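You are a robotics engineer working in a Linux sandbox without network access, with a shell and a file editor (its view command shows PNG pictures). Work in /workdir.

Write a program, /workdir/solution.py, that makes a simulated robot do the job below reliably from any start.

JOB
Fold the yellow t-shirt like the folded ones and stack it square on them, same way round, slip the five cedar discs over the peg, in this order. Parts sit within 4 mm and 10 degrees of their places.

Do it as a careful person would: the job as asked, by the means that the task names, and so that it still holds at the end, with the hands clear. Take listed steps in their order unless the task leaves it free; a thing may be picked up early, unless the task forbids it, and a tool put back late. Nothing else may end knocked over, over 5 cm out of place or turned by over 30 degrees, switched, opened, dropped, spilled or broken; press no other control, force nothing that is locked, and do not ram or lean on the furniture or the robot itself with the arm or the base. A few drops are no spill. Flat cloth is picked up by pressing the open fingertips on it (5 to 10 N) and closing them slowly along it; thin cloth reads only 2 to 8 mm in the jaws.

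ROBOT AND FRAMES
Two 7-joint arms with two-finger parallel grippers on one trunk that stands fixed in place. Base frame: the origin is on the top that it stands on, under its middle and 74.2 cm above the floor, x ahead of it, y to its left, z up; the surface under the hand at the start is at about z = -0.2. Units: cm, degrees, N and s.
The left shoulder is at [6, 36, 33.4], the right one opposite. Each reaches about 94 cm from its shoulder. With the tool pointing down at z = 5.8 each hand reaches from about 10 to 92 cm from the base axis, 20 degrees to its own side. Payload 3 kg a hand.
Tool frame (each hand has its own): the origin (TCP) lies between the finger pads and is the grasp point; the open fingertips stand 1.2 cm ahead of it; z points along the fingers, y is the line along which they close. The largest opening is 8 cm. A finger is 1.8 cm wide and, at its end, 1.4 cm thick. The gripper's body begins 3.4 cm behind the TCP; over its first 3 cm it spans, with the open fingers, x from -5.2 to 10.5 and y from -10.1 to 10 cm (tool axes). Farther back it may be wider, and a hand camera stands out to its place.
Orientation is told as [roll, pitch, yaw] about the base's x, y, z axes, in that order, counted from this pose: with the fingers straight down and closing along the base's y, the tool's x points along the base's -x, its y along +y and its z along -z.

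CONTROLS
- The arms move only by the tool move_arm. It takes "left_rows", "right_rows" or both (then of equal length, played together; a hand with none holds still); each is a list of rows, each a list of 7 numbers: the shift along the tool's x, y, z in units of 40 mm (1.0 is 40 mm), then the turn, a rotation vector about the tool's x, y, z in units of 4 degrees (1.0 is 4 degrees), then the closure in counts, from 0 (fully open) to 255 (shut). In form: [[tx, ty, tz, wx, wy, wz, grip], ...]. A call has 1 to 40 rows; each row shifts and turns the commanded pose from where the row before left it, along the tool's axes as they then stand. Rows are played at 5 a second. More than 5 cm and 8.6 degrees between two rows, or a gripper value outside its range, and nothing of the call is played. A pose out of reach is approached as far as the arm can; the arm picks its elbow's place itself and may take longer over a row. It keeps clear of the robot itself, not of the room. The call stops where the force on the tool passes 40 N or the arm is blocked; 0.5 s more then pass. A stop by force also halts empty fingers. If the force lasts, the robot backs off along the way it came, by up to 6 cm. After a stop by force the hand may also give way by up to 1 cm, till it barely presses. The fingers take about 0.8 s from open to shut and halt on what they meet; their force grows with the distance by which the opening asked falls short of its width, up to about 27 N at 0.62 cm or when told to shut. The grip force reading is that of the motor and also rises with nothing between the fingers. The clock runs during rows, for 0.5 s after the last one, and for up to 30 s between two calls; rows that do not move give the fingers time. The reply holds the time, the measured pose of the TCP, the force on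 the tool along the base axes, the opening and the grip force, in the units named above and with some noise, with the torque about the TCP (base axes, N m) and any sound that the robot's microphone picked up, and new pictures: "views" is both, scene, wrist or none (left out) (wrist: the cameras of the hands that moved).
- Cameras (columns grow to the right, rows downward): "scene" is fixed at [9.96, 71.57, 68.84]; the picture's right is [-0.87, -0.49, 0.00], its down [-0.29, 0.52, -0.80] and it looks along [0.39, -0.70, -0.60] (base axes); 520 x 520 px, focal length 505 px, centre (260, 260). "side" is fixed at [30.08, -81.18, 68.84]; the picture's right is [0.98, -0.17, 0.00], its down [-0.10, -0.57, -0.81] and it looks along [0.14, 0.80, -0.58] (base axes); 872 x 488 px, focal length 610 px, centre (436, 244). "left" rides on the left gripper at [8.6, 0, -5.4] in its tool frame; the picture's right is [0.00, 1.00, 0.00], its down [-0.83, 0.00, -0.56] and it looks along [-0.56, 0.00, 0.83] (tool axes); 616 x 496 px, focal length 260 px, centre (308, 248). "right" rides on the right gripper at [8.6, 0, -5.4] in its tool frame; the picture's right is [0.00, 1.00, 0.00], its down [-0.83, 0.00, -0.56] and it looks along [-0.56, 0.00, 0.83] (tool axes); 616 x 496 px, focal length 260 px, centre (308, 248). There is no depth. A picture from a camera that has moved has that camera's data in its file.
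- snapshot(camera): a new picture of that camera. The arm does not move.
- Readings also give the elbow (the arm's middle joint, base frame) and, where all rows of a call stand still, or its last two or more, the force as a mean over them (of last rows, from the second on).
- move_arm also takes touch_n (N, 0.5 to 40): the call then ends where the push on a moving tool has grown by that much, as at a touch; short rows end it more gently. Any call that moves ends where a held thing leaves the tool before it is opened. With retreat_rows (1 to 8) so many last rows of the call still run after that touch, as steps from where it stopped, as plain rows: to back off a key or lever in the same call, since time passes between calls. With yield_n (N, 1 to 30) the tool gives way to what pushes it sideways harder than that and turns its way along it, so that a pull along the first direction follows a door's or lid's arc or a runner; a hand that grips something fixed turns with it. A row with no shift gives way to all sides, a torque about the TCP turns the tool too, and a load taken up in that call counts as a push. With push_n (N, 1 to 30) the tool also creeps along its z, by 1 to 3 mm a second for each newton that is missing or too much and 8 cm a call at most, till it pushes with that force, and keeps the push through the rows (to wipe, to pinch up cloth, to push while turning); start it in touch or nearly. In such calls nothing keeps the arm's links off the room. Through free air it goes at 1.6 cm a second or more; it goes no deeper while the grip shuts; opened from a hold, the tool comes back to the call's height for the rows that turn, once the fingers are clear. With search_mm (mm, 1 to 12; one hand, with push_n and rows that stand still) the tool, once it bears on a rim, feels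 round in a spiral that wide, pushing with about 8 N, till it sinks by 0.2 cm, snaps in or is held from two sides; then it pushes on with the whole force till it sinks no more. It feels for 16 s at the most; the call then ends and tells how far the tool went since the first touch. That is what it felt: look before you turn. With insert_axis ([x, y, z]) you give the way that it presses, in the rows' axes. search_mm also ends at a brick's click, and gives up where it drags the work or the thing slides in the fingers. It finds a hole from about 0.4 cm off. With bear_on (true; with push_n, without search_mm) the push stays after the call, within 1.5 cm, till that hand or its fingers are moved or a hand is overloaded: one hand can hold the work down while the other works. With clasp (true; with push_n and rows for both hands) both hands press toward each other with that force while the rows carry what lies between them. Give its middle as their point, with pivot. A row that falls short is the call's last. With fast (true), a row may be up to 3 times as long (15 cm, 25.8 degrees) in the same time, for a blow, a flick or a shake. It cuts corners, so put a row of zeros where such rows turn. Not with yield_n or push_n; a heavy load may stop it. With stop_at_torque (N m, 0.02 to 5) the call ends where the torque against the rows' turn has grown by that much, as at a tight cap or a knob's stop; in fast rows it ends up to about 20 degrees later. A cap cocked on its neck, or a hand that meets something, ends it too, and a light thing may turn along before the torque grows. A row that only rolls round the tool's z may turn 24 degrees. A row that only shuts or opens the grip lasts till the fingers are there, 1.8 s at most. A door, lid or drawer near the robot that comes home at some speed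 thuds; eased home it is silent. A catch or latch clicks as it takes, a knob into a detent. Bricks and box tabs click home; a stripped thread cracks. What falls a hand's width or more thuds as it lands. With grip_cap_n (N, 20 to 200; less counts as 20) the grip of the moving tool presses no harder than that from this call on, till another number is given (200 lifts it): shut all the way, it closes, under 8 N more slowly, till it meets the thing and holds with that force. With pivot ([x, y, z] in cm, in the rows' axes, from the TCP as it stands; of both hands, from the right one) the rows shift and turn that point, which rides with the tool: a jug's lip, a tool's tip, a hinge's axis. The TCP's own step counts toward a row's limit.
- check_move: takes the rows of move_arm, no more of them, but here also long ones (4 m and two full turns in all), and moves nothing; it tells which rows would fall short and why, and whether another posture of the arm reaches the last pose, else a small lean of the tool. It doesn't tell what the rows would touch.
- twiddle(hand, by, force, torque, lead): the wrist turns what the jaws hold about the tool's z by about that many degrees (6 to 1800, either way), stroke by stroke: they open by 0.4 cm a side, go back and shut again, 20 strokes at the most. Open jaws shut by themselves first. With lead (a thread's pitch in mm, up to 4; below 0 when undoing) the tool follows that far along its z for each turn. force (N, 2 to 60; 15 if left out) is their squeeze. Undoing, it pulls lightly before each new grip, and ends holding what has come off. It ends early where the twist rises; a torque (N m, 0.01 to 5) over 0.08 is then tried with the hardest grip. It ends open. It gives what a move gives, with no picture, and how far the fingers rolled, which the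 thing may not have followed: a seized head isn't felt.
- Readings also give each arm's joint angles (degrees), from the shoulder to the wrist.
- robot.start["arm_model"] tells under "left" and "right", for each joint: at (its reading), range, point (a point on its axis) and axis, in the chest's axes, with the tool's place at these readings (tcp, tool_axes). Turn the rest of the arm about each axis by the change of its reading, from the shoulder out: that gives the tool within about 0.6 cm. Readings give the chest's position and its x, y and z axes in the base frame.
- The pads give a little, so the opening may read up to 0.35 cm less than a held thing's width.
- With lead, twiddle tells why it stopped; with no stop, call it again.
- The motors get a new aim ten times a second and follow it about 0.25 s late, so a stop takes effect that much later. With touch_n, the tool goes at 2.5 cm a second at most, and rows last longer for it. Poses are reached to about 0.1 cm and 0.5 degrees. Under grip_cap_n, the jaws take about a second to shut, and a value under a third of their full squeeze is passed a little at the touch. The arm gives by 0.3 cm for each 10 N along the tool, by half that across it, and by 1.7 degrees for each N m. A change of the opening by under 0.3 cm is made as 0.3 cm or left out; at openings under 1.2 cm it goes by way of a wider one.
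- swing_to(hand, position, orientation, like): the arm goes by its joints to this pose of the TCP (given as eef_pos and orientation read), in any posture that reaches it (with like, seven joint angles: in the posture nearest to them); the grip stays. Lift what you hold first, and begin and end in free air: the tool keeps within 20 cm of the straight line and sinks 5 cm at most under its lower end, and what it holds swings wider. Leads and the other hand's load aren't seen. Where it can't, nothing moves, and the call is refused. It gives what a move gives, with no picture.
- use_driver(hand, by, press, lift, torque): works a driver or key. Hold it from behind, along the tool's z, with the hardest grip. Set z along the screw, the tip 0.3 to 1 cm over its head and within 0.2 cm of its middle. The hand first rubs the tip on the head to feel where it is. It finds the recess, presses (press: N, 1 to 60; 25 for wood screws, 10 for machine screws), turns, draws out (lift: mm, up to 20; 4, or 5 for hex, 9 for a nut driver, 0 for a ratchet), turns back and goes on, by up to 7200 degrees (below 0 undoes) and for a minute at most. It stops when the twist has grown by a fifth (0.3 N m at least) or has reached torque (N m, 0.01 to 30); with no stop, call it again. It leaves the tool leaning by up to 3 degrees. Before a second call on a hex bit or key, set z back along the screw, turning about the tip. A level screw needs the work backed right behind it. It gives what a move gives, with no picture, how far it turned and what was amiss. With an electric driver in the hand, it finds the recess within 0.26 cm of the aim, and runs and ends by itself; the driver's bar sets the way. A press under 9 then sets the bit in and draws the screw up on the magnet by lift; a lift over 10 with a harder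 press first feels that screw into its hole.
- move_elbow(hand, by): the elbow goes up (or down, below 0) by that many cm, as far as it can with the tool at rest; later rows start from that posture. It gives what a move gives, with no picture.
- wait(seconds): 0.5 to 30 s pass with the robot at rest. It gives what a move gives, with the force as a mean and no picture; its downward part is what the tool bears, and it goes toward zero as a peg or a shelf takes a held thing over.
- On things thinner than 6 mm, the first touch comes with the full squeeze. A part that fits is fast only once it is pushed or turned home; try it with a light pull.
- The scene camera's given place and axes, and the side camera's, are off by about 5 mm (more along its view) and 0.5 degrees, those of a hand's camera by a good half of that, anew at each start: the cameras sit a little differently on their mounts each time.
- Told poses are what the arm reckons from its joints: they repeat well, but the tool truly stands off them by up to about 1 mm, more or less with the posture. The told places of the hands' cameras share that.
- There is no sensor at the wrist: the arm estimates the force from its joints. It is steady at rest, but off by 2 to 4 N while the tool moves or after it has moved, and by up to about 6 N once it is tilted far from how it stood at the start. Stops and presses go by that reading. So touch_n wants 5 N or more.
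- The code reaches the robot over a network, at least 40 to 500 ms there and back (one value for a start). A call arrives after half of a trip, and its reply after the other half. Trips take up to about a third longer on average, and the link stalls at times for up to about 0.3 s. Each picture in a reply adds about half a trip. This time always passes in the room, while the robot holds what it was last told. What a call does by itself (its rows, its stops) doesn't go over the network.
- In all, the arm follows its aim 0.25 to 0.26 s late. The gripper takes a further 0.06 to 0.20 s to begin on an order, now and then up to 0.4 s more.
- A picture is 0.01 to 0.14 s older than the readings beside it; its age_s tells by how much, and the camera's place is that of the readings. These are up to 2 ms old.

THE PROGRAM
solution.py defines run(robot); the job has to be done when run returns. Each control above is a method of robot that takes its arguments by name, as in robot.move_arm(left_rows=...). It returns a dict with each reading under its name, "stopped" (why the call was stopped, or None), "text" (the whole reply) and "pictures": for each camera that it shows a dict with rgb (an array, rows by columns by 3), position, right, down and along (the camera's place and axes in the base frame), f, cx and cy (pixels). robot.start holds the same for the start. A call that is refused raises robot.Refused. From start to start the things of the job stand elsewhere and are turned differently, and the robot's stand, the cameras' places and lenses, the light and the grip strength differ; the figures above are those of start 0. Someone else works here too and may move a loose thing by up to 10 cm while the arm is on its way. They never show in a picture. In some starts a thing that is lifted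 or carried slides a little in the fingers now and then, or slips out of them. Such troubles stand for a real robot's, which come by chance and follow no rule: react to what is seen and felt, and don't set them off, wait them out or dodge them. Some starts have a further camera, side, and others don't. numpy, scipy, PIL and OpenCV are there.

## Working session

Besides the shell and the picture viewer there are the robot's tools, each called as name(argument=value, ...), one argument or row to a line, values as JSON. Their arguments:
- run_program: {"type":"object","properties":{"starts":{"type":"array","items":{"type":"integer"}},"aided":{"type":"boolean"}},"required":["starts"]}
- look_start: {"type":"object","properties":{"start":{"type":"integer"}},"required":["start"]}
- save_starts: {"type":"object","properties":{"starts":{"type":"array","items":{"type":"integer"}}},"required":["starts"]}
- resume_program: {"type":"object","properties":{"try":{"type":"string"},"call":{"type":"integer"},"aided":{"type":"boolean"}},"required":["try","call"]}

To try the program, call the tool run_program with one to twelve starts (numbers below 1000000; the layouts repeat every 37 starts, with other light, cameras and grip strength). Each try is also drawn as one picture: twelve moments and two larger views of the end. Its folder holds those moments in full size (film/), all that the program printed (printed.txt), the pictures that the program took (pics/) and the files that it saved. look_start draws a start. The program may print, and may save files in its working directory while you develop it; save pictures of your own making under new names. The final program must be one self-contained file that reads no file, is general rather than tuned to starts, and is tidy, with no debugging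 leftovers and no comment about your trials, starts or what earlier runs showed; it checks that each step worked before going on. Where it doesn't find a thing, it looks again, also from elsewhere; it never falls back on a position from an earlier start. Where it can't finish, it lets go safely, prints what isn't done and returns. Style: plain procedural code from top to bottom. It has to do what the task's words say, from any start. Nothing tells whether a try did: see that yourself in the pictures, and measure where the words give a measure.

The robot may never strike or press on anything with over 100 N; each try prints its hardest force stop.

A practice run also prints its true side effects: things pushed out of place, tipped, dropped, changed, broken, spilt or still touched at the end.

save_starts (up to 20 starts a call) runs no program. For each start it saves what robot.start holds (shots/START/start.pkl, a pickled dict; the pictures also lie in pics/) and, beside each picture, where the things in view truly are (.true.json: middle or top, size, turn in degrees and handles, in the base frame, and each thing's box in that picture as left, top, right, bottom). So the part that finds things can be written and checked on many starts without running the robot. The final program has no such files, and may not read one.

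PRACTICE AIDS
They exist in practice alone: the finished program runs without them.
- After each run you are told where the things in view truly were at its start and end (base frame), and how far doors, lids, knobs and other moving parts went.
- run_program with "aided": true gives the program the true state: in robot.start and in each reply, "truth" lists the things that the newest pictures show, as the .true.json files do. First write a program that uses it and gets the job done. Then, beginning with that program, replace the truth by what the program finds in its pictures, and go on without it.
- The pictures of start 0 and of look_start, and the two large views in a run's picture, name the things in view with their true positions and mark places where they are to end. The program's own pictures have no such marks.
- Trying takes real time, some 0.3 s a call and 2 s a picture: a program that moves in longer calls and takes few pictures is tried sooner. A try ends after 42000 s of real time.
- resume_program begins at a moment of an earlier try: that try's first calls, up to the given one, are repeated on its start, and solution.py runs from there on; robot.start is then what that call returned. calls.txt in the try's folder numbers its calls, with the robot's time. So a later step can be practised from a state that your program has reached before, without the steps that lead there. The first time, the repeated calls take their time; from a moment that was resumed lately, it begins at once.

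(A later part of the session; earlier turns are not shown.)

```bash
cd /workdir && wc -l src/*.py dev/*.py dev/mk.sh && cat dev/mk.sh && cat src/1_base.py
```

```text
   261 src/1_base.py
   279 src/2_vision.py
    89 src/3_model.py
   189 src/4_plan.py
   169 src/5_shirt.py
   179 src/6_discs.py
    16 src/7_run.py
    23 dev/cal.py
    21 dev/cal2.py
    24 dev/e1.py
    28 dev/e2.py
    64 dev/e3.py
    35 dev/e4.py
    39 dev/e5.py
    81 dev/e6.py
    15 dev/ed.py
     9 dev/fk.py
    16 dev/geo.py
   117 dev/lib0.py
   219 dev/lib1.py
    10 dev/mont.py
    12 dev/ov.py
    13 dev/ov2.py
    29 dev/r1.py
    10 dev/r2.py
    22 dev/r3.py
    27 dev/res.py
    15 dev/seg0.py
    23 dev/t.py
   134 dev/tail.py
    16 dev/tfit.py
    18 dev/tile.py
    22 dev/tplan.py
     5 dev/mk.sh
  2229 total
#!/bin/sh
# usage: mk.sh [extra files]   (dev build);  mk.sh final
cd /workdir
if [ "$1" = final ]; then cat src/*.py > solution.py; else cat src/*.py dev/tail.py "$@" > solution.py; fi
python3 -c "import ast;ast.parse(open('solution.py').read())" && wc -l solution.py
"""Fold the yellow t-shirt, stack it on the folded ones, then slip the five cedar discs over the peg.

Units are cm, degrees and N, in the base frame. A hand's pose is [x, y, z, yaw, lean_x, lean_y]:
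the lean tells which way, and by how many degrees, the wrist stands off from straight above the fingers.
"""
import cv2
import numpy as np
from scipy import ndimage, optimize
from scipy.spatial.transform import Rotation

# The robot.
HANDS = ("left", "right")
SHOULDER = {"left": np.array([6.0, 36.0, 33.4]), "right": np.array([6.0, -36.0, 33.4])}
MID_YAW = {"left": -45.0, "right": 45.0}
DOWN = np.diag([-1.0, 1.0, -1.0])
CAMERA = np.array([8.6, 0.0, -5.4])
TIP = 1.2
HULL = np.array([[x, y, -3.4] for x, y in [(10.5, 2.5), (10.5, -2.5), (6, 0), (3, 10), (3, -10), (-3, 10),
                                           (-3, -10), (0, 5), (0, -5), (-5.2, 0)]])
# Its fixed parts as upright cylinders: x, y, radius, foot, top.
POSTS = [(-1, 0, 2.5, 0, 120), (0, 0, 4.5, 0, 12), (5, 36, 10, 0, 60), (5, -36, 10, 0, 60),
         (6, 36, 13, 27, 40), (6, -36, 13, 27, 40)]

# The flat shirt: u runs across from its middle line, v from the hem to the collar.
HALF_SHIRT = np.array([[0, 0], [15.9, 0], [15.9, 25], [18.5, 22.5], [24.7, 29], [13.3, 37], [6.2, 40.3],
                       [5.3, 41.6], [3.5, 39.9], [0, 39.5]])
SHIRT = np.vstack([HALF_SHIRT, HALF_SHIRT[::-1] * [-1, 1]])
DOT = np.array([0.0, 30.0])
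LANDMARKS = {"hem": HALF_SHIRT[1], "sleeve": HALF_SHIRT[4], "shoulder": HALF_SHIRT[5]}
# The two-handed holds that open a shirt out, from the last one back to the first.
STEPS = ("crease", "edge", "diagonal", "sleeves")
PINCH_Z, LAY_Z, ROLL = 1.8, 2.8, 18
# A pinch this wide takes the layers underneath as well.
WIDE_PINCH = 7.0
PILE_TOP = 4.8

# The cedar discs.
DISCS, DISC_RADIUS, DISC_HEIGHT = 5, 1.8, 1.6

# Maps of the table are indexed [x, y], with PX cells a centimetre.
PX = 5
MAP_CORNER = np.array([-15.0, -110.0])
CELLS = MAP_CORNER + np.indices((115 * PX, 185 * PX)).transpose(1, 2, 0) / PX

# The robot, its last readings, and what has been found out about the table.
world = {}


# ---------------------------------------------------------------- geometry

def unit(angle):
    return np.stack([np.cos(np.radians(angle)), np.sin(np.radians(angle))], -1)


def heading(v):
    return np.degrees(np.arctan2(v[..., 1], v[..., 0]))


def length(v):
    return np.linalg.norm(v, axis=-1)


def wrap(angle):
    return (angle + 180) % 360 - 180


def frame_at(origin, angle):
    """A plane frame is three rows: its origin and its two axes."""
    return np.array([origin, unit(angle), unit(angle + 90)])


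def out_of(frame, points):
    points = np.asarray(points, float)
    return (frame[..., :1, :] if points.ndim > 1 else frame[..., 0, :]) + points @ frame[..., 1:, :]


def into(frame, points):
    return (points - frame[0]) @ frame[1:].T


def resample(polygon, step):
    closed = np.vstack([polygon, polygon[:1]])
    walked = np.r_[0, np.cumsum(length(np.diff(closed, axis=0)))]
    return np.stack([np.interp(np.arange(0, walked[-1], step), walked, c) for c in closed.T], 1)


def sample(grid, points):
    cells = (np.asarray(points, float)[..., :2] - MAP_CORNER) * PX
    return ndimage.map_coordinates(grid, cells.reshape(-1, 2).T, order=1, mode="nearest").reshape(cells.shape[:-1])


def depth_in(mask):
    """The distance to a region's rim: above zero inside it, below zero outside."""
    inside, outside = (cv2.distanceTransform(m.astype(np.uint8), cv2.DIST_L2, 0) for m in (mask, ~mask))
    return np.clip(np.where(mask, inside - 0.5, 0.5 - outside) / PX, -200, 200)


def region(polygon):
    corners = np.round((polygon - MAP_CORNER)[:, ::-1] * PX * 16).astype(np.int32)
    return cv2.fillPoly(np.zeros(CELLS.shape[:2], np.uint8), [corners], 1, shift=4) > 0


# ---------------------------------------------------------------- the arms

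def place(hand, xy, z, yaw, lean=(0, 0)):
    """A pose, or many, with the yaw counted within the wrist's range."""
    xy, lean = np.asarray(xy, float), np.asarray(lean, float)
    mid = heading(xy[..., :2] - SHOULDER[hand][:2]) + MID_YAW[hand]
    return np.stack(np.broadcast_arrays(xy[..., 0], xy[..., 1], z, mid + wrap(yaw - mid), lean[..., 0], lean[..., 1]), -1)


def raised(q, by):
    return q + np.array([0, 0, by, 0, 0, 0])


def tool_axes(q):
    rows = q.reshape(-1, 6)
    lean = Rotation.from_rotvec(rows[:, [5, 4, 3]] * [-1, 1, 0], degrees=True).as_matrix()
    yaw = Rotation.from_rotvec(rows[:, [5, 4, 3]] * [0, 0, 1], degrees=True).as_matrix()
    return (lean @ yaw @ DOWN).reshape(q.shape[:-1] + (3, 3))


def reading(hand, name):
    return world["reply"][hand + "_" + name]


def measured_axes(hand):
    return Rotation.from_euler("xyz", reading(hand, "orientation"), degrees=True).as_matrix() @ DOWN


def pose(hand):
    axes, position = measured_axes(hand), reading(hand, "eef_pos")
    lean = unit(heading(-axes[:, 2])) * np.degrees(np.arccos(np.clip(-axes[2, 2], -1, 1)))
    upright = Rotation.from_rotvec([lean[1], -lean[0], 0], degrees=True).as_matrix() @ axes
    return place(hand, position, position[2], heading(-upright[:, 0]), lean)


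def clearance(q, points, gap):
    """How far points keep from the fingers, the palm and the camera of a hand at these poses."""
    local = (points - q[..., None, :3]) @ tool_axes(q)
    local[..., 1] = abs(local[..., 1])
    boxes = np.array([[(-0.9, gap / 2, -3.4), (0.9, gap / 2 + 1.7, TIP)], [(-4, 0, -25), (4, 10.1, -3.4)],
                      [(-5.2, 0, -25), (11, 2.5, -3.4)]])
    return np.min([length(local - np.clip(local, low, high)).min(-1) for low, high in boxes], axis=0)


def leeway(hand, q):
    """By how many cm poses keep within the arm's reach and clear of the robot and the things on the table."""
    axes = tool_axes(q)
    along = axes[..., 2]
    stem = q[..., :3] - 20.7 * along
    outward = (stem - SHOULDER[hand]) * [1, 1, 0]
    offset = outward - along * np.sum(outward * along, -1, keepdims=True)
    wrist = stem - 8.8 * offset / length(offset)[..., None]
    span = length(wrist - SHOULDER[hand])
    twist = abs(wrap(q[..., 3] - heading(outward) - MID_YAW[hand]))
    room = [70.5 - span, span - 22.5, length(outward) - 21, (158 - twist) / 4]
    hull = q[..., None, :3] + HULL @ np.swapaxes(axes, -1, -2)
    for x, y, radius, foot, top in POSTS:
        parts = [(hull, 1.0), (stem[..., None, :], 5.0)] + [(wrist[..., None, :], 8.0)] * int(y != SHOULDER[hand][1])
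        for points, thick in parts:
            over = abs(points[..., 2] - (foot + top) / 2) - (top - foot) / 2
            room.append(np.maximum(np.hypot(points[..., 0] - x, points[..., 1] - y) - radius, over).min(-1) - thick)
    for depth, top in world["obstacles"].values():
        room.append(2 * np.maximum(-sample(depth, hull), hull[..., 2] - world["table_z"] - top).min(-1))
    if "peg" in world:
        room.append(2 * clearance(q, world["peg"] - np.outer([0, 2.5, 5, 7.5], (0, 0, 1)), 6) - 3)
    return np.min(room, axis=0)


def counts(gap):
    return float(np.clip(255 * (1 - gap / 8), 0, 255))


def play(rows, **options):
    world["reply"] = world["robot"].move_arm(**{hand + "_rows": r for hand, r in rows.items()}, **options)
    return not world["reply"]["stopped"]


def rows_through(hand, path):
    position, axes, rows = np.array(reading(hand, "eef_pos")), measured_axes(hand), []
    for q, turned in zip(path, tool_axes(path)):
        step = np.r_[axes.T @ (q[:3] - position), Rotation.from_matrix(axes.T @ turned).as_rotvec(degrees=True)]
        rows.append([*map(float, step / 4), counts(world["gap"][hand])])
        position, axes = q[:3], turned
    return rows


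def follow(paths, **options):
    """Play a row for each pose of the hands' paths. True if the hands arrived."""
    for first in range(0, max(map(len, paths.values())), 40):
        parts = {hand: path[first:first + 40] for hand, path in paths.items()}
        rows = {hand: rows_through(hand, part) for hand, part in parts.items()}
        stride = max(max(length(row[:3]) / 1.22, length(row[3:6]) / 2.1) for r in rows.values() for row in r)
        if stride > 3 or not play(rows, **options, **({"fast": True} if stride > 1 else {})):
            return False
        for hand, part in parts.items():
            off = pose(hand) - part[-1]
            if length(off[:3]) > 1.2 or length(wrap(off[3:])) > 6:
                return False
    return True


def go(*stops, speed=22.0, turn=38.0, gap=None, **options):
    """Move through stops, each a dict of a pose for every moving hand. True if the hands arrived.

    Where an arm falls short, its elbow is moved and it goes on from there."""
    ways = {hand: np.array([pose(hand)] + [stop[hand] for stop in stops]) for hand in stops[0]}
    if gap is not None:
        world["gap"].update(dict.fromkeys(ways, gap))
    steps = np.diff(list(ways.values()), axis=1)
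    seconds = np.maximum(length(steps[..., :3]) / speed, length(steps[..., 3:]) / turn).max(0)
    due = np.r_[0, np.cumsum(5 * seconds + 1e-6)]
    ticks = np.linspace(0, due[-1], int(np.ceil(due[-1])) + 1)[1:]
    paths = {hand: np.stack([np.interp(ticks, due, c) for c in way.T], 1) for hand, way in ways.items()}
    for shift in (20, -6, None):
        if follow(paths, **options):
            return True
        text = world["reply"]["text"]
        if shift is None or world["reply"]["stopped"]:
            return False
        if "other arm" in text and len(paths) == 2 and length(pose("left")[:3] - pose("right")[:3]) < 30:
            world["reply"] = world["robot"].move_elbow(hand="right", by=-6)
        else:
            for hand in [hand for hand in paths if hand + " hand out of reach" in text]:
                world["reply"] = world["robot"].move_elbow(hand=hand, by=shift)
        reached = np.argmin(sum(length((path - pose(hand)) / (1, 1, 1, 2, 2, 2)) for hand, path in paths.items()))
        paths = {hand: path[reached:] for hand, path in paths.items()}


def travel(*stops, gap=None):
    return go(*stops, speed=48, turn=95, gap=gap)


def touch_down(hand, by):
    """Lower a hand slowly until it touches, by so much at most. True if it touched."""
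    go({hand: raised(pose(hand), -by)}, speed=1.6, touch_n=6)
    return bool(world["reply"]["stopped"])


def feel_height(hand, by):
    """The height of what lies under the fingertips, or None if they find nothing within so many cm."""
    lowest = pose(hand)[2] - by
    for _ in range(4):
        if not touch_down(hand, pose(hand)[2] - lowest):
            return None
        grip([hand], [world["gap"][hand]] * 5, push_n=9)
        if reading(hand, "ft_force")[2] > 5.5:
            return pose(hand)[2] - TIP
    return None


def grip(hands, gaps, **options):
    world["gap"].update(dict.fromkeys(hands, gaps[-1]))
    return play(dict.fromkeys(hands, [[0, 0, 0, 0, 0, 0, counts(gap)] for gap in gaps]), **options)


def let_go(hands, gap):
    """Open the fingers and draw them back."""
    grip(hands, [gap])
    return go({hand: pose(hand) - np.r_[7 * measured_axes(hand)[:, 2], 0, 0, 0] for hand in hands})
```

```bash
cd /workdir && cat src/2_vision.py
```

```text
# ---------------------------------------------------------------- seeing

def eye_pose(hand, spot, height, yaw, tilt=0.0):
    """The pose with the hand's camera over a spot, looking down, or by tilt degrees ahead."""
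    q = place(hand, spot, world["table_z"] + height, yaw, unit(yaw) * (34.2 - tilt))
    q[..., :3] -= tool_axes(q) @ CAMERA
    return q


def picture(hand):
    return world["robot"].snapshot(camera=hand)["pictures"][hand]


def seen_at(pic, points):
    """The colours that a hand's picture shows at these points, and whether it sees them past its open fingers."""
    rays = points - pic["position"]
    ahead = np.maximum(rays @ np.asarray(pic["along"]), 1e-3)
    right, down = rays @ np.asarray(pic["right"]) / ahead, rays @ np.asarray(pic["down"]) / ahead
    col, row = pic["cx"] + pic["f"] * right - 0.5, pic["cy"] + pic["f"] * down - 0.5
    smooth = cv2.GaussianBlur(pic["rgb"].astype(np.float32), (0, 0), 0.7)
    rgb = cv2.remap(smooth, col.astype(np.float32), row.astype(np.float32), cv2.INTER_LINEAR) + 4
    seen = (col > 1) & (col < smooth.shape[1] - 2) & (row > 1) & (down < 0.7) & ((down < 0.26) | (abs(right) < 0.3))
    return rgb, seen


def top_view(pic, height):
    return seen_at(pic, np.dstack([CELLS, np.full(CELLS.shape[:2], world["table_z"] + height)]))


def redness(rgb):
    return (rgb[..., 0] - rgb[..., 1]) / np.maximum(rgb[..., 0], rgb[..., 1])


def yellowness(rgb):
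    return 1 - rgb[..., 2] / rgb[..., 1] - 1.3 * abs(redness(rgb))


def tidied(mask, operation, size):
    kernel = cv2.getStructuringElement(cv2.MORPH_ELLIPSE, (int(size * PX) | 1,) * 2)
    return cv2.morphologyEx(mask.astype(np.uint8), operation, kernel) > 0


def largest(mask):
    labels, count = ndimage.label(mask)
    return labels == 1 + np.argmax(np.bincount(labels.ravel())[1:]) if count else mask


def area(mask):
    return mask.sum() / PX ** 2


def outline_of(mask):
    contours = cv2.findContours(mask.astype(np.uint8), cv2.RETR_EXTERNAL, cv2.CHAIN_APPROX_NONE)[0]
    return resample(MAP_CORNER + max(contours, key=len)[:, 0, ::-1] / PX, 0.7)


def box_of(outline, angle):
    """The rectangle that an outline follows best, as a frame (x within 45 degrees of angle) and its size."""
    angles = angle + np.arange(-45, 45, 0.5)
    spans = [np.percentile(outline @ unit(angles + turn).T, [7, 93], axis=0) for turn in (0, 90)]
    best = np.argmin(np.diff(spans[0], axis=0) * np.diff(spans[1], axis=0))
    frame = frame_at((0, 0), angles[best])
    low, high = into(frame, outline).min(0), into(frame, outline).max(0)
    return frame_at(out_of(frame, (low + high) / 2), angles[best]), high - low


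def find_pile(pic):
    """The top folded shirt: a frame whose x runs from its collar to its fold, and its size."""
    rgb, seen = top_view(pic, 4.2)
    green = -redness(rgb)
    bright = seen & (rgb[..., 1] > 0.4 * np.percentile(rgb[..., 1][seen], 80)) & (rgb[..., 1] > 0.9 * rgb[..., 2])
    level = (np.percentile(green[bright], 40) + np.sort(green[bright])[-150 * PX ** 2:].min()) / 2
    labels, count = ndimage.label(tidied(bright & (green > level), cv2.MORPH_OPEN, 0.8))
    for label in 1 + np.flatnonzero(np.bincount(labels.ravel())[1:] > 200 * PX ** 2):
        mask = ndimage.binary_fill_holes(labels == label)
        frame, size = box_of(outline_of(mask), 0)
        if size[0] < size[1]:
            frame, size = box_of(outline_of(mask), heading(frame[2]))
        if size[0] < 30 and area(mask) > 0.7 * size.prod():
            along = into(frame, CELLS[mask])[:, 0]
            if np.sum(along > size[0] / 2 - 2) < np.sum(along < 2 - size[0] / 2):
                frame = frame_at(frame[0], heading(-frame[1]))
            return {"frame": frame, "size": size, "mask": mask, "whole": seen[tidied(mask, cv2.MORPH_DILATE, 2)].all()}
    return None


def find_shirt(pic, height=0.5):
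    """The yellow shirt as seen from above, with the place of the red dot of its print if that shows."""
    rgb, seen = top_view(pic, height)
    yellow = yellowness(rgb)
    lit = seen & (world["on_table"] > -4) & (rgb[..., 1] > 25)
    if area(lit) < 150:
        return None
    cloth = np.sort(yellow[lit])[-100 * PX ** 2]
    wood = min(np.median(yellow[lit & (yellow > -0.03) & (yellow < cloth - 0.2)]), 0.25) if cloth > 0.35 else 1
    mask = tidied(lit & (yellow > (cloth + wood) / 2), cv2.MORPH_OPEN, 0.6)
    tint = redness(rgb) - np.median(redness(rgb)[lit])
    printed = tidied(mask, cv2.MORPH_DILATE, 5) & lit & (abs(tint) > 0.15) & (world["free"] > 1) & (rgb.max(-1) > 50)
    printed &= (tint < 0) | (rgb[..., 0] > 0.7 * np.median(rgb[..., 0][lit]))
    mask = ndimage.binary_fill_holes(largest(tidied(mask | tidied(printed, cv2.MORPH_OPEN, 0.6), cv2.MORPH_CLOSE, 1.4)))
    if area(mask) < 100:
        return None
    dot = largest(tidied(mask & (redness(rgb) > np.median(redness(rgb)[mask]) + 0.25), cv2.MORPH_OPEN, 1.0))
    return {"mask": mask, "depth": depth_in(mask), "outline": outline_of(mask), "rgb": rgb,
            "dot": CELLS[dot].mean(0) if area(dot) > 3 else None,
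            "whole": seen[tidied(mask, cv2.MORPH_DILATE, 1)].all()}


def ring_of(grid, radius):
    """A map's values on a circle round each cell."""
    return np.array([np.roll(grid, shift, (0, 1)) for shift in np.round(unit(np.arange(0, 360, 30)) * radius * PX).astype(int)])


def peaks_of(score, least):
    peaks = (score == ndimage.maximum_filter(score, 3 * PX)) & (score > least)
    spots = []
    for peak, top in sorted(zip(CELLS[peaks].tolist(), score[peaks]), key=lambda found: -found[1]):
        weights = np.maximum(0, score - top / 2) * (length(CELLS - peak) < 1.2)
        spots.append(np.average(CELLS.reshape(-1, 2), axis=0, weights=weights.ravel()))
    return spots


def find_peg(pic, near, within):
    """The peg, from a picture taken about straight above it: a spot of pale wood with the brown board all round."""
    rgb, seen = top_view(pic, near[2] - world["table_z"])
    pale = np.log(cv2.GaussianBlur(np.maximum(2 * rgb[..., 1] - rgb[..., 2], 4), (0, 0), 0.15 * PX))
    score = pale - ring_of(pale, 1.6).max(0)
    spots = peaks_of(score * (seen & (length(CELLS - near[:2]) < within) & (rgb[..., 2] < 0.85 * rgb[..., 0])), 0.2)
    return np.r_[spots[0], near[2]] if spots else None


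def find_discs(pic, height=2.2):
    """The middles of orange rings whose tops are at about this height over the table."""
    rgb, seen = top_view(pic, height)
    orange = cv2.GaussianBlur(rgb[..., 0] - rgb[..., 1], (0, 0), 0.12 * PX) * seen
    ring, around = np.sort(ring_of(orange, 1.2), axis=0), np.sort(ring_of(orange, DISC_RADIUS + 0.9), axis=0)
    score = np.minimum(ring[1] - orange, 1.3 * (ring[1] - around[6])) / (abs(ring[6]) + 15)
    return peaks_of(score * (world["on_table"] > 0), 0.25)


def find_edge(pic, middle, angle, reach):
    """The table's edge that lies toward angle from a spot: its outward normal and its offset along that."""
    best = (-np.inf, None, None)
    offsets = np.arange(8, 60, 0.5)
    for normal in angle + np.arange(-8, 8.1, 1):
        points = out_of(frame_at(middle, normal), np.stack(np.meshgrid(offsets, np.arange(-reach, reach), indexing="ij"), -1))
        rgb, seen = seen_at(pic, np.dstack([points, np.full(points.shape[:2], world["table_z"])]))
        wood = np.minimum(yellowness(rgb), 0.15) + 0.1 * np.log(rgb[..., 1])
        drop = np.where(seen[:-3] & seen[3:], np.clip(wood[:-3] - wood[3:], -0.3, 0.3), 0).mean(1)
        drop = ndimage.gaussian_filter1d(drop, 1)
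        if drop.max() > best[0]:
            best = (drop.max(), unit(normal), middle @ unit(normal) + offsets[np.argmax(drop)] + 0.75)
    return best[1:]


def map_table(pics):
    """Note where the table ends, which part of it is bare, and the middle of the room for folding."""
    pile = world["pile"]["frame"]
    far, far_at = find_edge(pics["right"], out_of(pile, (-5, -40)), heading(pile[1]), 22)
    side, side_at = find_edge(pics["right"], out_of(pile, (-8, -40)), heading(far) - 90, 20)
    world["on_table"] = np.minimum(far_at - CELLS @ far, side_at - CELLS @ side).astype(np.float32)
    world["work"] = frame_at(np.linalg.solve([far, side], [far_at - 20, (side_at + pile[0] @ side + 10) / 2]), heading(far))
    views = {hand: top_view(pic, 0.5) for hand, pic in pics.items()}
    nearer = length(CELLS - pics["left"]["position"][:2]) < length(CELLS - pics["right"]["position"][:2]) + 20
    things = np.zeros(CELLS.shape[:2], bool)
    for hand, share in (("left", nearer), ("right", ~(nearer & views["left"][1]))):
        rgb, seen = views[hand]
        seen = seen & (world["on_table"] > 1.5)
        things |= seen & share & (redness(rgb) > np.median(redness(rgb)[seen]) + 0.14) & (rgb[..., 0] > 35)
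    labels = ndimage.label(tidied(things, cv2.MORPH_OPEN, 1.0))[0]
    things = (labels > 0) & (np.bincount(labels.ravel())[labels] > 25 * PX ** 2)
    stack = tidied(world["pile"]["mask"], cv2.MORPH_DILATE, 1.5)
    bare = ~(things | tidied(stack, cv2.MORPH_DILATE, 3))
    for x, y, radius, foot, top in POSTS:
        bare &= (CELLS[..., 0] > x + min(radius, 9)) | (abs(CELLS[..., 1] - y) > radius)
    world["free"] = np.minimum(depth_in(bare), world["on_table"])
    world["obstacles"].update(low=(depth_in(things), 3.0), pile=(depth_in(stack), 5.0))


def bare_spot(room):
    """A pose of the right hand just over the table, where there is room and both hands reach."""
    room = np.minimum(room, 13) - 0.05 * length(CELLS - world["peg"][:2])
    spots = CELLS[::PX, ::PX][room[::PX, ::PX] > 1]
    poses = {hand: place(hand, spots, world["table_z"] + 3.2, heading(spots - SHOULDER[hand][:2]) + 2 * MID_YAW[hand]) for hand in HANDS}
    return poses["right"][np.argmax(sample(room, spots) + 5 * np.minimum(leeway("right", poses["right"]), 4)
                                    + 0.5 * np.minimum(leeway("left", poses["left"]), 4))]


def feel_table(shirt):
    """Find the table's height with the right hand's fingertips."""
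    q = bare_spot(np.minimum(world["free"], -shirt["depth"]))
    height = feel_height("right", 4.5) if travel({"right": raised(q, 12)}, gap=3) and go({"right": q}) else None
    if height is None:
        return False
    world["table_z"] = height
    return go({"right": raised(q, 14)})


def look_from(stop):
    """Lift the hands off the work, bring them to these poses with open fingers, and take their pictures."""
    clear = {hand: raised(pose(hand), max(0, world["table_z"] + 17 - pose(hand)[2])) for hand in stop}
    if not travel(clear, stop, gap=8):
        for hand in stop:
            if not travel({hand: stop[hand]}):
                unwind(hand)
                travel({hand: stop[hand]})


def unwind(hand):
    """Bring an arm back to the posture that it began in."""
    robot = world["robot"]
    go({hand: raised(pose(hand), max(0, world["table_z"] + 20 - pose(hand)[2]))})
    try:
        world["reply"] = robot.swing_to(hand=hand, position=robot.start[hand + "_eef_pos"],
                                        orientation=robot.start[hand + "_orientation"], like=robot.start[hand + "_joint angles"])
    except robot.Refused as refusal:
        print("The %s arm can't swing back: %s" % (hand, refusal))


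def rest_pose(hand):
    return place(hand, (46, 26) if hand == "left" else (30, -66), 34, -60 if hand == "left" else 30)


def survey():
    """Find the pile, the peg, the table's edges and height, and the room to work in."""
    for spot, beside in [((48, 12), (6, 0)), ((55, 28), (8, 3)), ((45, -8), (8, -3)), ((35, 20), (3, 0)), ((60, 5), (7, 0))]:
        look_from({"left": eye_pose("left", spot, 52, 0, 8), "right": eye_pose("right", np.add(spot, (0, -50)), 50, 0, 8)})
        pile = find_pile(picture("left"))
        if pile is None:
            continue
        ahead = frame_at(pile["frame"][0], wrap(4 * heading(pile["frame"][1])) / 4)
        before_pile = out_of(ahead, np.subtract((-pile["size"][0] / 2, 0), beside))
        look_from({"left": eye_pose("left", before_pile, 48, heading(ahead[1]), 12),
                   "right": eye_pose("right", out_of(ahead, (-2, -46)), 52, heading(ahead[1]), 10)})
        pics = {hand: picture(hand) for hand in HANDS}
        pile, peg = find_pile(pics["left"]), find_peg(pics["left"], np.r_[before_pile, 10], 9)
        if pile is None or peg is None:
            continue
        world.update(pile=pile, peg=peg)
        map_table(pics)
        shirt = find_shirt(pics["right"]) or look_at_shirt()
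        if shirt and feel_table(shirt) and look_at_pile():
            map_table(pics)
            return True
    return False


def over_pile():
    """The left hand's picture from straight above the pile."""
    pile = world["pile"]["frame"]
    look_from({"right": rest_pose("right"), "left": eye_pose("left", pile[0], 44, heading(pile[1]), 6)})
    return picture("left")


def look_at_pile():
    pile = find_pile(over_pile())
    if pile and pile["whole"]:
        world["pile"] = pile
    return pile is world["pile"]


def look_at_shirt():
    """See the whole shirt from above with the right hand's camera, from several places if need be."""
    for hand, limit in (("left", 75), ("right", 115)):
        if np.abs(reading(hand, "joint angles")[:5:2]).max() > limit:
            look_from({"left": rest_pose("left"), "right": rest_pose("right")})
            unwind(hand)
    work, shirt = world["work"], None
    spots = [out_of(work, offset) for offset in [(0, 0), (0, 25), (-12, -15), (10, -10)]]
    for spot in spots:
        if shirt:
            spot = (shirt["outline"].min(0) + shirt["outline"].max(0)) / 2
        look_from({"left": rest_pose("left"), "right": eye_pose("right", spot, 50, heading(work[1]), 10)})
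        shirt = find_shirt(picture("right"))
        if shirt and shirt["whole"]:
            break
    return shirt
```

```bash
cd /workdir && cat src/6_discs.py src/7_run.py dev/tail.py dev/r2.py dev/ed.py
```

```text
# ---------------------------------------------------------------- the discs

def make_way_for(hand):
    other = HANDS[hand == "left"]
    aside = rest_pose("right") if other == "right" else place("left", out_of(world["pile"]["frame"], (0, 38)), 36, 0)
    if length(pose(other)[:3] - aside[:3]) > 2:
        look_from({other: aside})


def locate_peg():
    """Find the peg's top for the right hand: its place from two views half a turn apart, its height by touch."""
    make_way_for("right")
    yaws, peg, seen = np.arange(0, 180, 15), world["peg"], []
    yaw = yaws[np.argmax(np.minimum(*[leeway("right", eye_pose("right", peg, 27, yaws + turn, 34.2)) for turn in (0, 180)]))]
    for turn in (0, 180):
        for _ in range(4):
            look_from({"right": eye_pose("right", peg, 27, yaw + turn, 34.2)})
            aim, peg = peg, find_peg(picture("right"), peg, 5)
            if peg is None:
                return False
            if length(peg - aim) < 0.4:
                break
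        seen.append(peg)
    peg = np.mean(seen, axis=0)
    q = place("right", peg, peg[2] + 3, heading(peg - SHOULDER["right"]) + 45)
    height = feel_height("right", 5) if travel({"right": raised(q, 6)}, gap=0) and go({"right": q}) else None
    go({"right": raised(q, 6)})
    if height is not None:
        world["peg"] = np.r_[peg[:2], height]
    return height is not None


def look_for_discs():
    """The discs that lie about loose, from further places too while none shows."""
    make_way_for("right")
    around = frame_at(world["peg"][:2], heading(world["work"][1]))
    for offset in [(-3, -4), (-3, -28), (-3, 16), (16, -24), (16, 0), (5, -50)]:
        yaws = heading(around[1]) + np.array([0, 30, -30, 60, -60, 90, -90, 130, 180])
        poses = eye_pose("right", out_of(around, offset), 38, yaws)
        look_from({"right": poses[np.argmax(np.minimum(leeway("right", poses), 3))]})
        discs = [disc for disc in find_discs(picture("right")) if length(disc - around[0]) > 2.2]
        if discs:
            return discs
    return []


def approach(hand, q):
    """Stops that lead to a pose over a disc, turning the hand where there is room."""
    clear = raised(pose(hand), max(0, world["table_z"] + 15 - pose(hand)[2]))
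    turned = place(hand, (max(q[0], 0.5 * (q[0] + clear[0])), 0.7 * q[1] + 0.3 * clear[1]), q[2] + 15, q[3], q[4:])
    return [clear, turned, raised(q, 11)]


def plan_grasp(disc, others, failed):
    """A hand and a pose for picking a disc up, with the fingers and the hand clear of all else."""
    yaw, lean, side = (g.ravel() for g in np.meshgrid(np.arange(0, 360, 10), (0, 12, -12, 24, -20, 36), (0, 14, -14)))
    points = np.array([np.r_[other, world["table_z"] + 1.6] for other in others] + [(0, 0, -50)])
    choices = []
    for hand in HANDS:
        poses = place(hand, disc, world["table_z"] + 1.5, yaw, lean[:, None] * unit(yaw) + side[:, None] * unit(yaw + 90))
        crowded = np.maximum(0, DISC_RADIUS + 1 - clearance(poses, points, 5.4))
        costs = 2 * strain(leeway(hand, poses)) + 25 * crowded ** 2 + abs(lean) / 6 + abs(side) / 2 + 5 * (hand == "left")
        choices += [(costs[i], hand, poses[i]) for i in np.argsort(costs)[:20]]
    for _, hand, q in sorted(choices, key=lambda choice: choice[0]):
        if any(hand == h and length(q[:2] - f[:2]) < 1.5 and abs(wrap(q[3] - f[3])) < 25 for h, f in failed):
            continue
        make_way_for(hand)
        way = np.array(approach(hand, q) + [q])
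        path = np.vstack([np.linspace(a, b, 4)[1:] for a, b in zip(way, way[1:])])
        if "fall short" not in world["robot"].check_move(**{hand + "_rows": rows_through(hand, path)})["text"]:
            return hand, q
    return None


def has_disc(hand):
    return world["gap"][hand] == 0 and reading(hand, "finger_gap") > 1


def reach_for_disc(hand, q, opening, top):
    """Come over a disc and look once more. Gives the pose put right, or None if the disc is no longer there."""
    if not travel(*[{hand: stop} for stop in approach(hand, q)], gap=8):
        return None
    near = [disc for disc in find_discs(picture(hand), top) if length(disc - q[:2]) < 2.2]
    if not near:
        return None
    q = np.r_[near[0], q[2:]]
    return q if go({hand: raised(q, 8)}, {hand: raised(q, 2.8)}, speed=10, gap=opening) else None


def set_disc_down(hand, spot):
    """Carry the disc to the bare spot and put it down there, level as it was picked up."""
    now = pose(hand)
    turns = np.arange(-180, 180, 15)
    poses = place(hand, spot, world["table_z"] + 3.2, now[3] + turns, length(now[4:]) * unit(heading(now[4:]) + turns))
    q = poses[np.argmin(strain(leeway(hand, poses)) + abs(poses[:, 3] - now[3]) / 100)]
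    high = raised(now, world["table_z"] + 14 - now[2])
    out = np.r_[(2 * high[:2] + q[:2]) / 3, high[2:]]
    if go({hand: high}, {hand: out}, {hand: raised(q, 11)}, {hand: q}, turn=60) and has_disc(hand):
        touch_down(hand, 2.2)
    held = has_disc(hand)
    if held and pose(hand)[2] > world["table_z"] + 4:
        touch_down(hand, pose(hand)[2] - world["table_z"] - 1.5)
    let_go([hand], 6)
    return held and length(pose(hand)[:2] - spot[:2]) < 7


def fetch_disc(hand, q, spot):
    """Pick a disc up where it lies and bring it to the bare spot."""
    if reach_for_disc(hand, q, 5.4, 2.2) is None:
        return False
    if touch_down(hand, 2.8):
        go({hand: raised(pose(hand), 0.2)})
    if pose(hand)[2] < world["table_z"] + 3.0:
        grip([hand], [0, 0])
    if not has_disc(hand):
        let_go([hand], 5.4)
        return False
    return set_disc_down(hand, spot)


def grip_centred(spot):
    """Take the disc from the bare spot, centring it in the right hand by closing twice, a quarter turn apart."""
    q = reach_for_disc("right", np.r_[spot[:2], world["table_z"] + TIP + 0.2, spot[3:]], 6.5, DISC_HEIGHT)
    if q is None:
        return False
    if not touch_down("right", 2.8) or pose("right")[2] < q[2] + 0.3:
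        grip(["right"], [4.5, 4, 0, 5])
        go({"right": q - (0, 0, 0, 90, 0, 0)}, turn=80)
        grip(["right"], [4, 0, 0])
    if has_disc("right") and abs(reading("right", "finger_gap") - 2 * DISC_RADIUS) < 0.45:
        return True
    let_go(["right"], 6.5)
    return False


def slip_over_peg(spot):
    """Bring the held disc over the peg, feel it on, and let it go as far down as the hand gets."""
    peg, now = world["peg"], pose("right")
    on_top = place("right", peg, peg[2] + now[2] - world["table_z"], heading(peg - SHOULDER["right"]) + 45)
    over = raised(on_top, 4)
    if go({"right": raised(now, over[2] - now[2])}, {"right": over}, {"right": raised(on_top, 1)}) and has_disc("right"):
        if touch_down("right", 2.6) and pose("right")[2] > on_top[2] - 1:
            grip(["right"], [0] * 8, push_n=8, search_mm=6)
        if has_disc("right") and pose("right")[2] < on_top[2] - 0.6:
            touch_down("right", pose("right")[2] - (peg[2] - 2.7))
        if has_disc("right") and pose("right")[2] < on_top[2] - 1.8:
            let_go(["right"], 5.5)
            return True
    if has_disc("right"):
        set_disc_down("right", spot)
    return False


def thread_discs():
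    """Slip the discs over the peg, one by one. Gives how many are on it."""
    if not (locate_peg() or locate_peg()):
        return 0
    spot, failed, count = bare_spot(world["free"]), [], 0
    for _ in range(4 * DISCS):
        discs = sorted(look_for_discs(), key=lambda disc: length(disc - spot[:2]))
        if not discs:
            break
        if length(discs[0] - spot[:2]) > 1.5:
            plans = (plan_grasp(disc, discs[:i] + discs[i + 1:], failed) for i, disc in enumerate(discs))
            grasp = next(filter(None, plans), None)
            if grasp is None:
                failed = []
                continue
            if not fetch_disc(*grasp, spot):
                failed.append(grasp)
                continue
        make_way_for("right")
        if grip_centred(spot) and slip_over_peg(spot):
            count += 1
        if count == DISCS:
            break
    return count


def run(robot):
    world.update(robot=robot, reply=robot.start, gap=dict.fromkeys(HANDS, 8), table_z=0.0, obstacles={}, moves_left=8)
    if not survey():
        print("Not done: the pile or the shirt wasn't found.")
        return
    while world["moves_left"] > 0:
        lie = fold_first_side()
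        turn = None if lie is None else fold_second_side(lie)
        if turn is not None and stack_on_pile(turn):
            break
    pile = world["pile"]["frame"]
    look_from({"left": eye_pose("left", out_of(pile, (0, 0)), 42, heading(pile[1]), 6), "right": eye_pose("right", world["work"][0] - (0, 8), 50, heading(pile[1]), 10)})
    find_shirt(picture("left"), 6)
    picture("right")


# ================================================================ DEV ONLY
import os, time, pickle, builtins, traceback
START = int(os.getcwd().split("start")[-1].split("_")[0]) if "_start" in os.getcwd() else -1
DEV = {"n": 0, "t0": time.time(), "truth": {}, "im": None}


def log(*a):
    with open("log.txt", "a") as f:
        builtins.print("[%5.1f %4d]" % (world["reply"].get("time", 0), time.time() - DEV["t0"]), *a, file=f)


def r1(v):
    return np.round(np.asarray(v, float), 1).tolist()


def after(name):
    def deco(hook):
        inner = globals().get(name)
        def outer(*a, **k):
            out = inner(*a, **k)
            try:
                hook(out, *a, **k)
            except Exception:
                log("HOOK", traceback.format_exc())
            return out
        globals()[name] = outer
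    return deco


def PXL(q):
    return np.round((np.asarray(q)[..., :2] - MAP_CORNER)[..., ::-1] * PX).astype("int32")


def flush(text=None):
    if DEV["im"] is not None:
        if text:
            DEV["text"].append(text)
        c = PXL(world["work"][0] + (0, 8))
        im = cv2.getRectSubPix(DEV["im"], (470, 320), tuple(map(float, c)))[::-1, ::-1].copy()
        for i, t in enumerate(DEV["text"]):
            cv2.putText(im, t, (3, 315 - 14 * i), 0, .45, (255, 0, 0), 1)
        cv2.imwrite("o%02d.png" % DEV["n"], im)


def picture(hand):
    r = world["robot"].snapshot(camera=hand)
    DEV["things"] = r.get("truth", [])
    for t in DEV["things"]:
        DEV["truth"][t["name"]] = t
    return r["pictures"][hand]


@after("play")
def _(out, rows, **k):
    r = world["reply"]
    extra = [l.replace("out of reach, approached as far as the arm can", "short").split("; the commanded")[0][:150] for l in r["text"].split("\n") if not l.startswith(("left_", "right_", "chest", "time")) and "so far" not in l[:40] and "changed by as much as was asked" not in l]
    if extra:
        log("   remark:", extra, [reading(h, "finger_gap") for h in HANDS], [np.round(reading(h, "joint angles")).astype(int).tolist() for h in HANDS if h + " hand out" in r["text"]])


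@after("go")
def _(out, *stops, **k):
    if not out and "touch_n" not in k:
        log("   GO FAILED", {h: (r1(q), r1(pose(h)), r1(leeway(h, q)), r1(reading(h, "elbow"))) for h, q in stops[-1].items()})
    if "touch_n" in k and len(stops[0]) == 2:
        log("   stretched to %.1f of %.1f" % (length(pose("left")[:2] - pose("right")[:2]), length(stops[-1]["left"][:2] - stops[-1]["right"][:2])), [reading(h, "ft_force") for h in HANDS])


@after("pinch")
def _(out, stop, *a, **k):
    log("   pinch", out, [(h, reading(h, "finger_gap"), reading(h, "finger_force"), r1(pose(h)[2] - world["table_z"])) for h in stop])


@after("survey")
def _(out):
    log("survey", out, "z %.2f" % world["table_z"], r1(world["pile"]["frame"][0]), r1(heading(world["pile"]["frame"][1])), r1(world["pile"]["size"]), "work", r1(world["work"][0]), r1(heading(world["work"][1])), {k: DEV["truth"].get("folded green t-shirt", {}).get(k) for k in ("centre", "yaw")}, DEV["truth"].get("washing board", {}).get("foot_top_z"))
    pickle.dump({k: v for k, v in world.items() if k not in ("robot", "reply")}, open("world.pkl", "wb"))


@after("find_shirt")
def _(out, pic, *a):
    if out:
        DEV["n"] += 1
        im = np.clip(out["rgb"][..., ::-1], 0, 255).astype("uint8").copy()
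        im[abs(world["free"]) < .11] = (0, 255, 0)
        cv2.polylines(im, [PXL(out["outline"])], True, (0, 0, 0), 1)
        t = DEV["truth"].get("yellow t-shirt")
        if t:
            for p, c in zip(t["own_corners"] + [t["neck"]], [(0, 0, 255)] * 2 + [(0, 160, 0)] * 2 + [(0, 0, 0)]):
                cv2.circle(im, tuple(map(int, PXL(p))), 3, c, -1)
        DEV.update(im=im, text=[])
        pickle.dump((pic, t), open("o%02d.pkl" % DEV["n"], "wb"))
        log("look o%02d area %d" % (DEV["n"], area(out["mask"])), "whole" if out["whole"] else "CUT", t and (t["lies_open"], r1(t["top_z"] - world["table_z"])))
        flush()


@after("fit_shirt")
def _(out, shirt):
    if out[1] is not None:
        cv2.polylines(DEV["im"], [PXL(on_table(out[1], resample(SHIRT, .5)))], True, (255, 0, 0), 1)
        flush("e %.2f face %d" % (out[0], face_of(out[1], shirt)))


def show_hold(out, *a):
    if out:
        for p in out["spots"]:
            cv2.circle(DEV["im"], tuple(map(int, PXL(p))), 6, (255, 0, 255), 2)
        L = out["lay"]
        cv2.polylines(DEV["im"], [PXL(out_of(L["frame"], [(L["width"] / 2, L["run"]), (L["width"] / 2, 0), (-L["width"] / 2, 0)]))], False, (255, 255, 255), 1)
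        text = "%s cost %.0f lay %.0f run %.0f/%.0f" % (out["step"], out["cost"], L["cost"], L["run"], L["drop"])
        flush(text)
        log("  ", text)


after("best_hold")(show_hold)
after("hold_by_tips")(show_hold)
for _n in ("give_up_hold", "trail_out", "fold_second_side", "stack_on_pile", "unwind"):
    after(_n)(lambda out, *a, _n=_n: log("  ", _n, out))
after("locate_peg")(lambda out: log("locate_peg", out, np.round(world["peg"], 2).tolist(), {k: DEV["truth"].get("washing board", {}).get(k) for k in ("centre", "yaw", "foot_top_z")}))
after("find_peg")(lambda out, *a: log("   find_peg", out if out is None else np.round(out, 2).tolist()))


@after("find_discs")
def _(out, pic, *a):
    T = [t["centre"][:2] for t in DEV.get("things", []) if t["name"] == "cedar disc"]
    log("   discs", r1(out), "err", T and r1([length(np.array(T) - d).min() for d in out]))


after("plan_grasp")(lambda out, *a: log("plan_grasp", out and (out[0], r1(out[1]), r1(leeway(*out)))))
after("touch_down")(lambda out, h, by: log("   touch", out, "z %.2f" % (pose(h)[2] - world["table_z"]), np.round(pose(h)[:2], 2).tolist(), reading(h, "ft_force"), reading(h, "finger_gap")))
for _n in ("fetch_disc", "grip_centred", "slip_over_peg", "thread_discs"):
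    after(_n)(lambda out, *a, _n=_n: log("  ", _n, out, [reading(h, "finger_gap") for h in HANDS]))


def run(robot):
    world.update(robot=robot, reply=robot.start, gap=dict.fromkeys(HANDS, 8), table_z=0.0, obstacles={})
    if not survey():
        return print("no survey")
    shirt = look_at_shirt()
    world["free"] = np.minimum(world["free"], -shirt["depth"])
    world["obstacles"]["heap"] = (shirt["depth"], 9)
    print(thread_discs())
import glob
def rep(old,new,n=1):
    hits=[f for f in glob.glob('/workdir/src/*.py')+['/workdir/dev/tail.py'] if old in open(f).read()]
    assert hits,('NOT FOUND',old[:80])
    tot=sum(open(f).read().count(old) for f in hits); assert n is None or tot==n,('COUNT',tot,old[:80])
    for f in hits:
        s=open(f).read(); open(f,'w').write(s.replace(old,new))
def fn(name,new):
    "replace a whole top-level function"
    for f in glob.glob('/workdir/src/*.py'):
        s=open(f).read(); i=s.find('\ndef %s('%name)
        if i>=0:
            j=s.find('\n\n\n',i+1); j=len(s)-1 if j<0 else j
            open(f,'w').write(s[:i+1]+new.strip('\n')+s[j:] if new else s[:i-2]+s[j:]); return
    raise Exception('no fn '+name)
```

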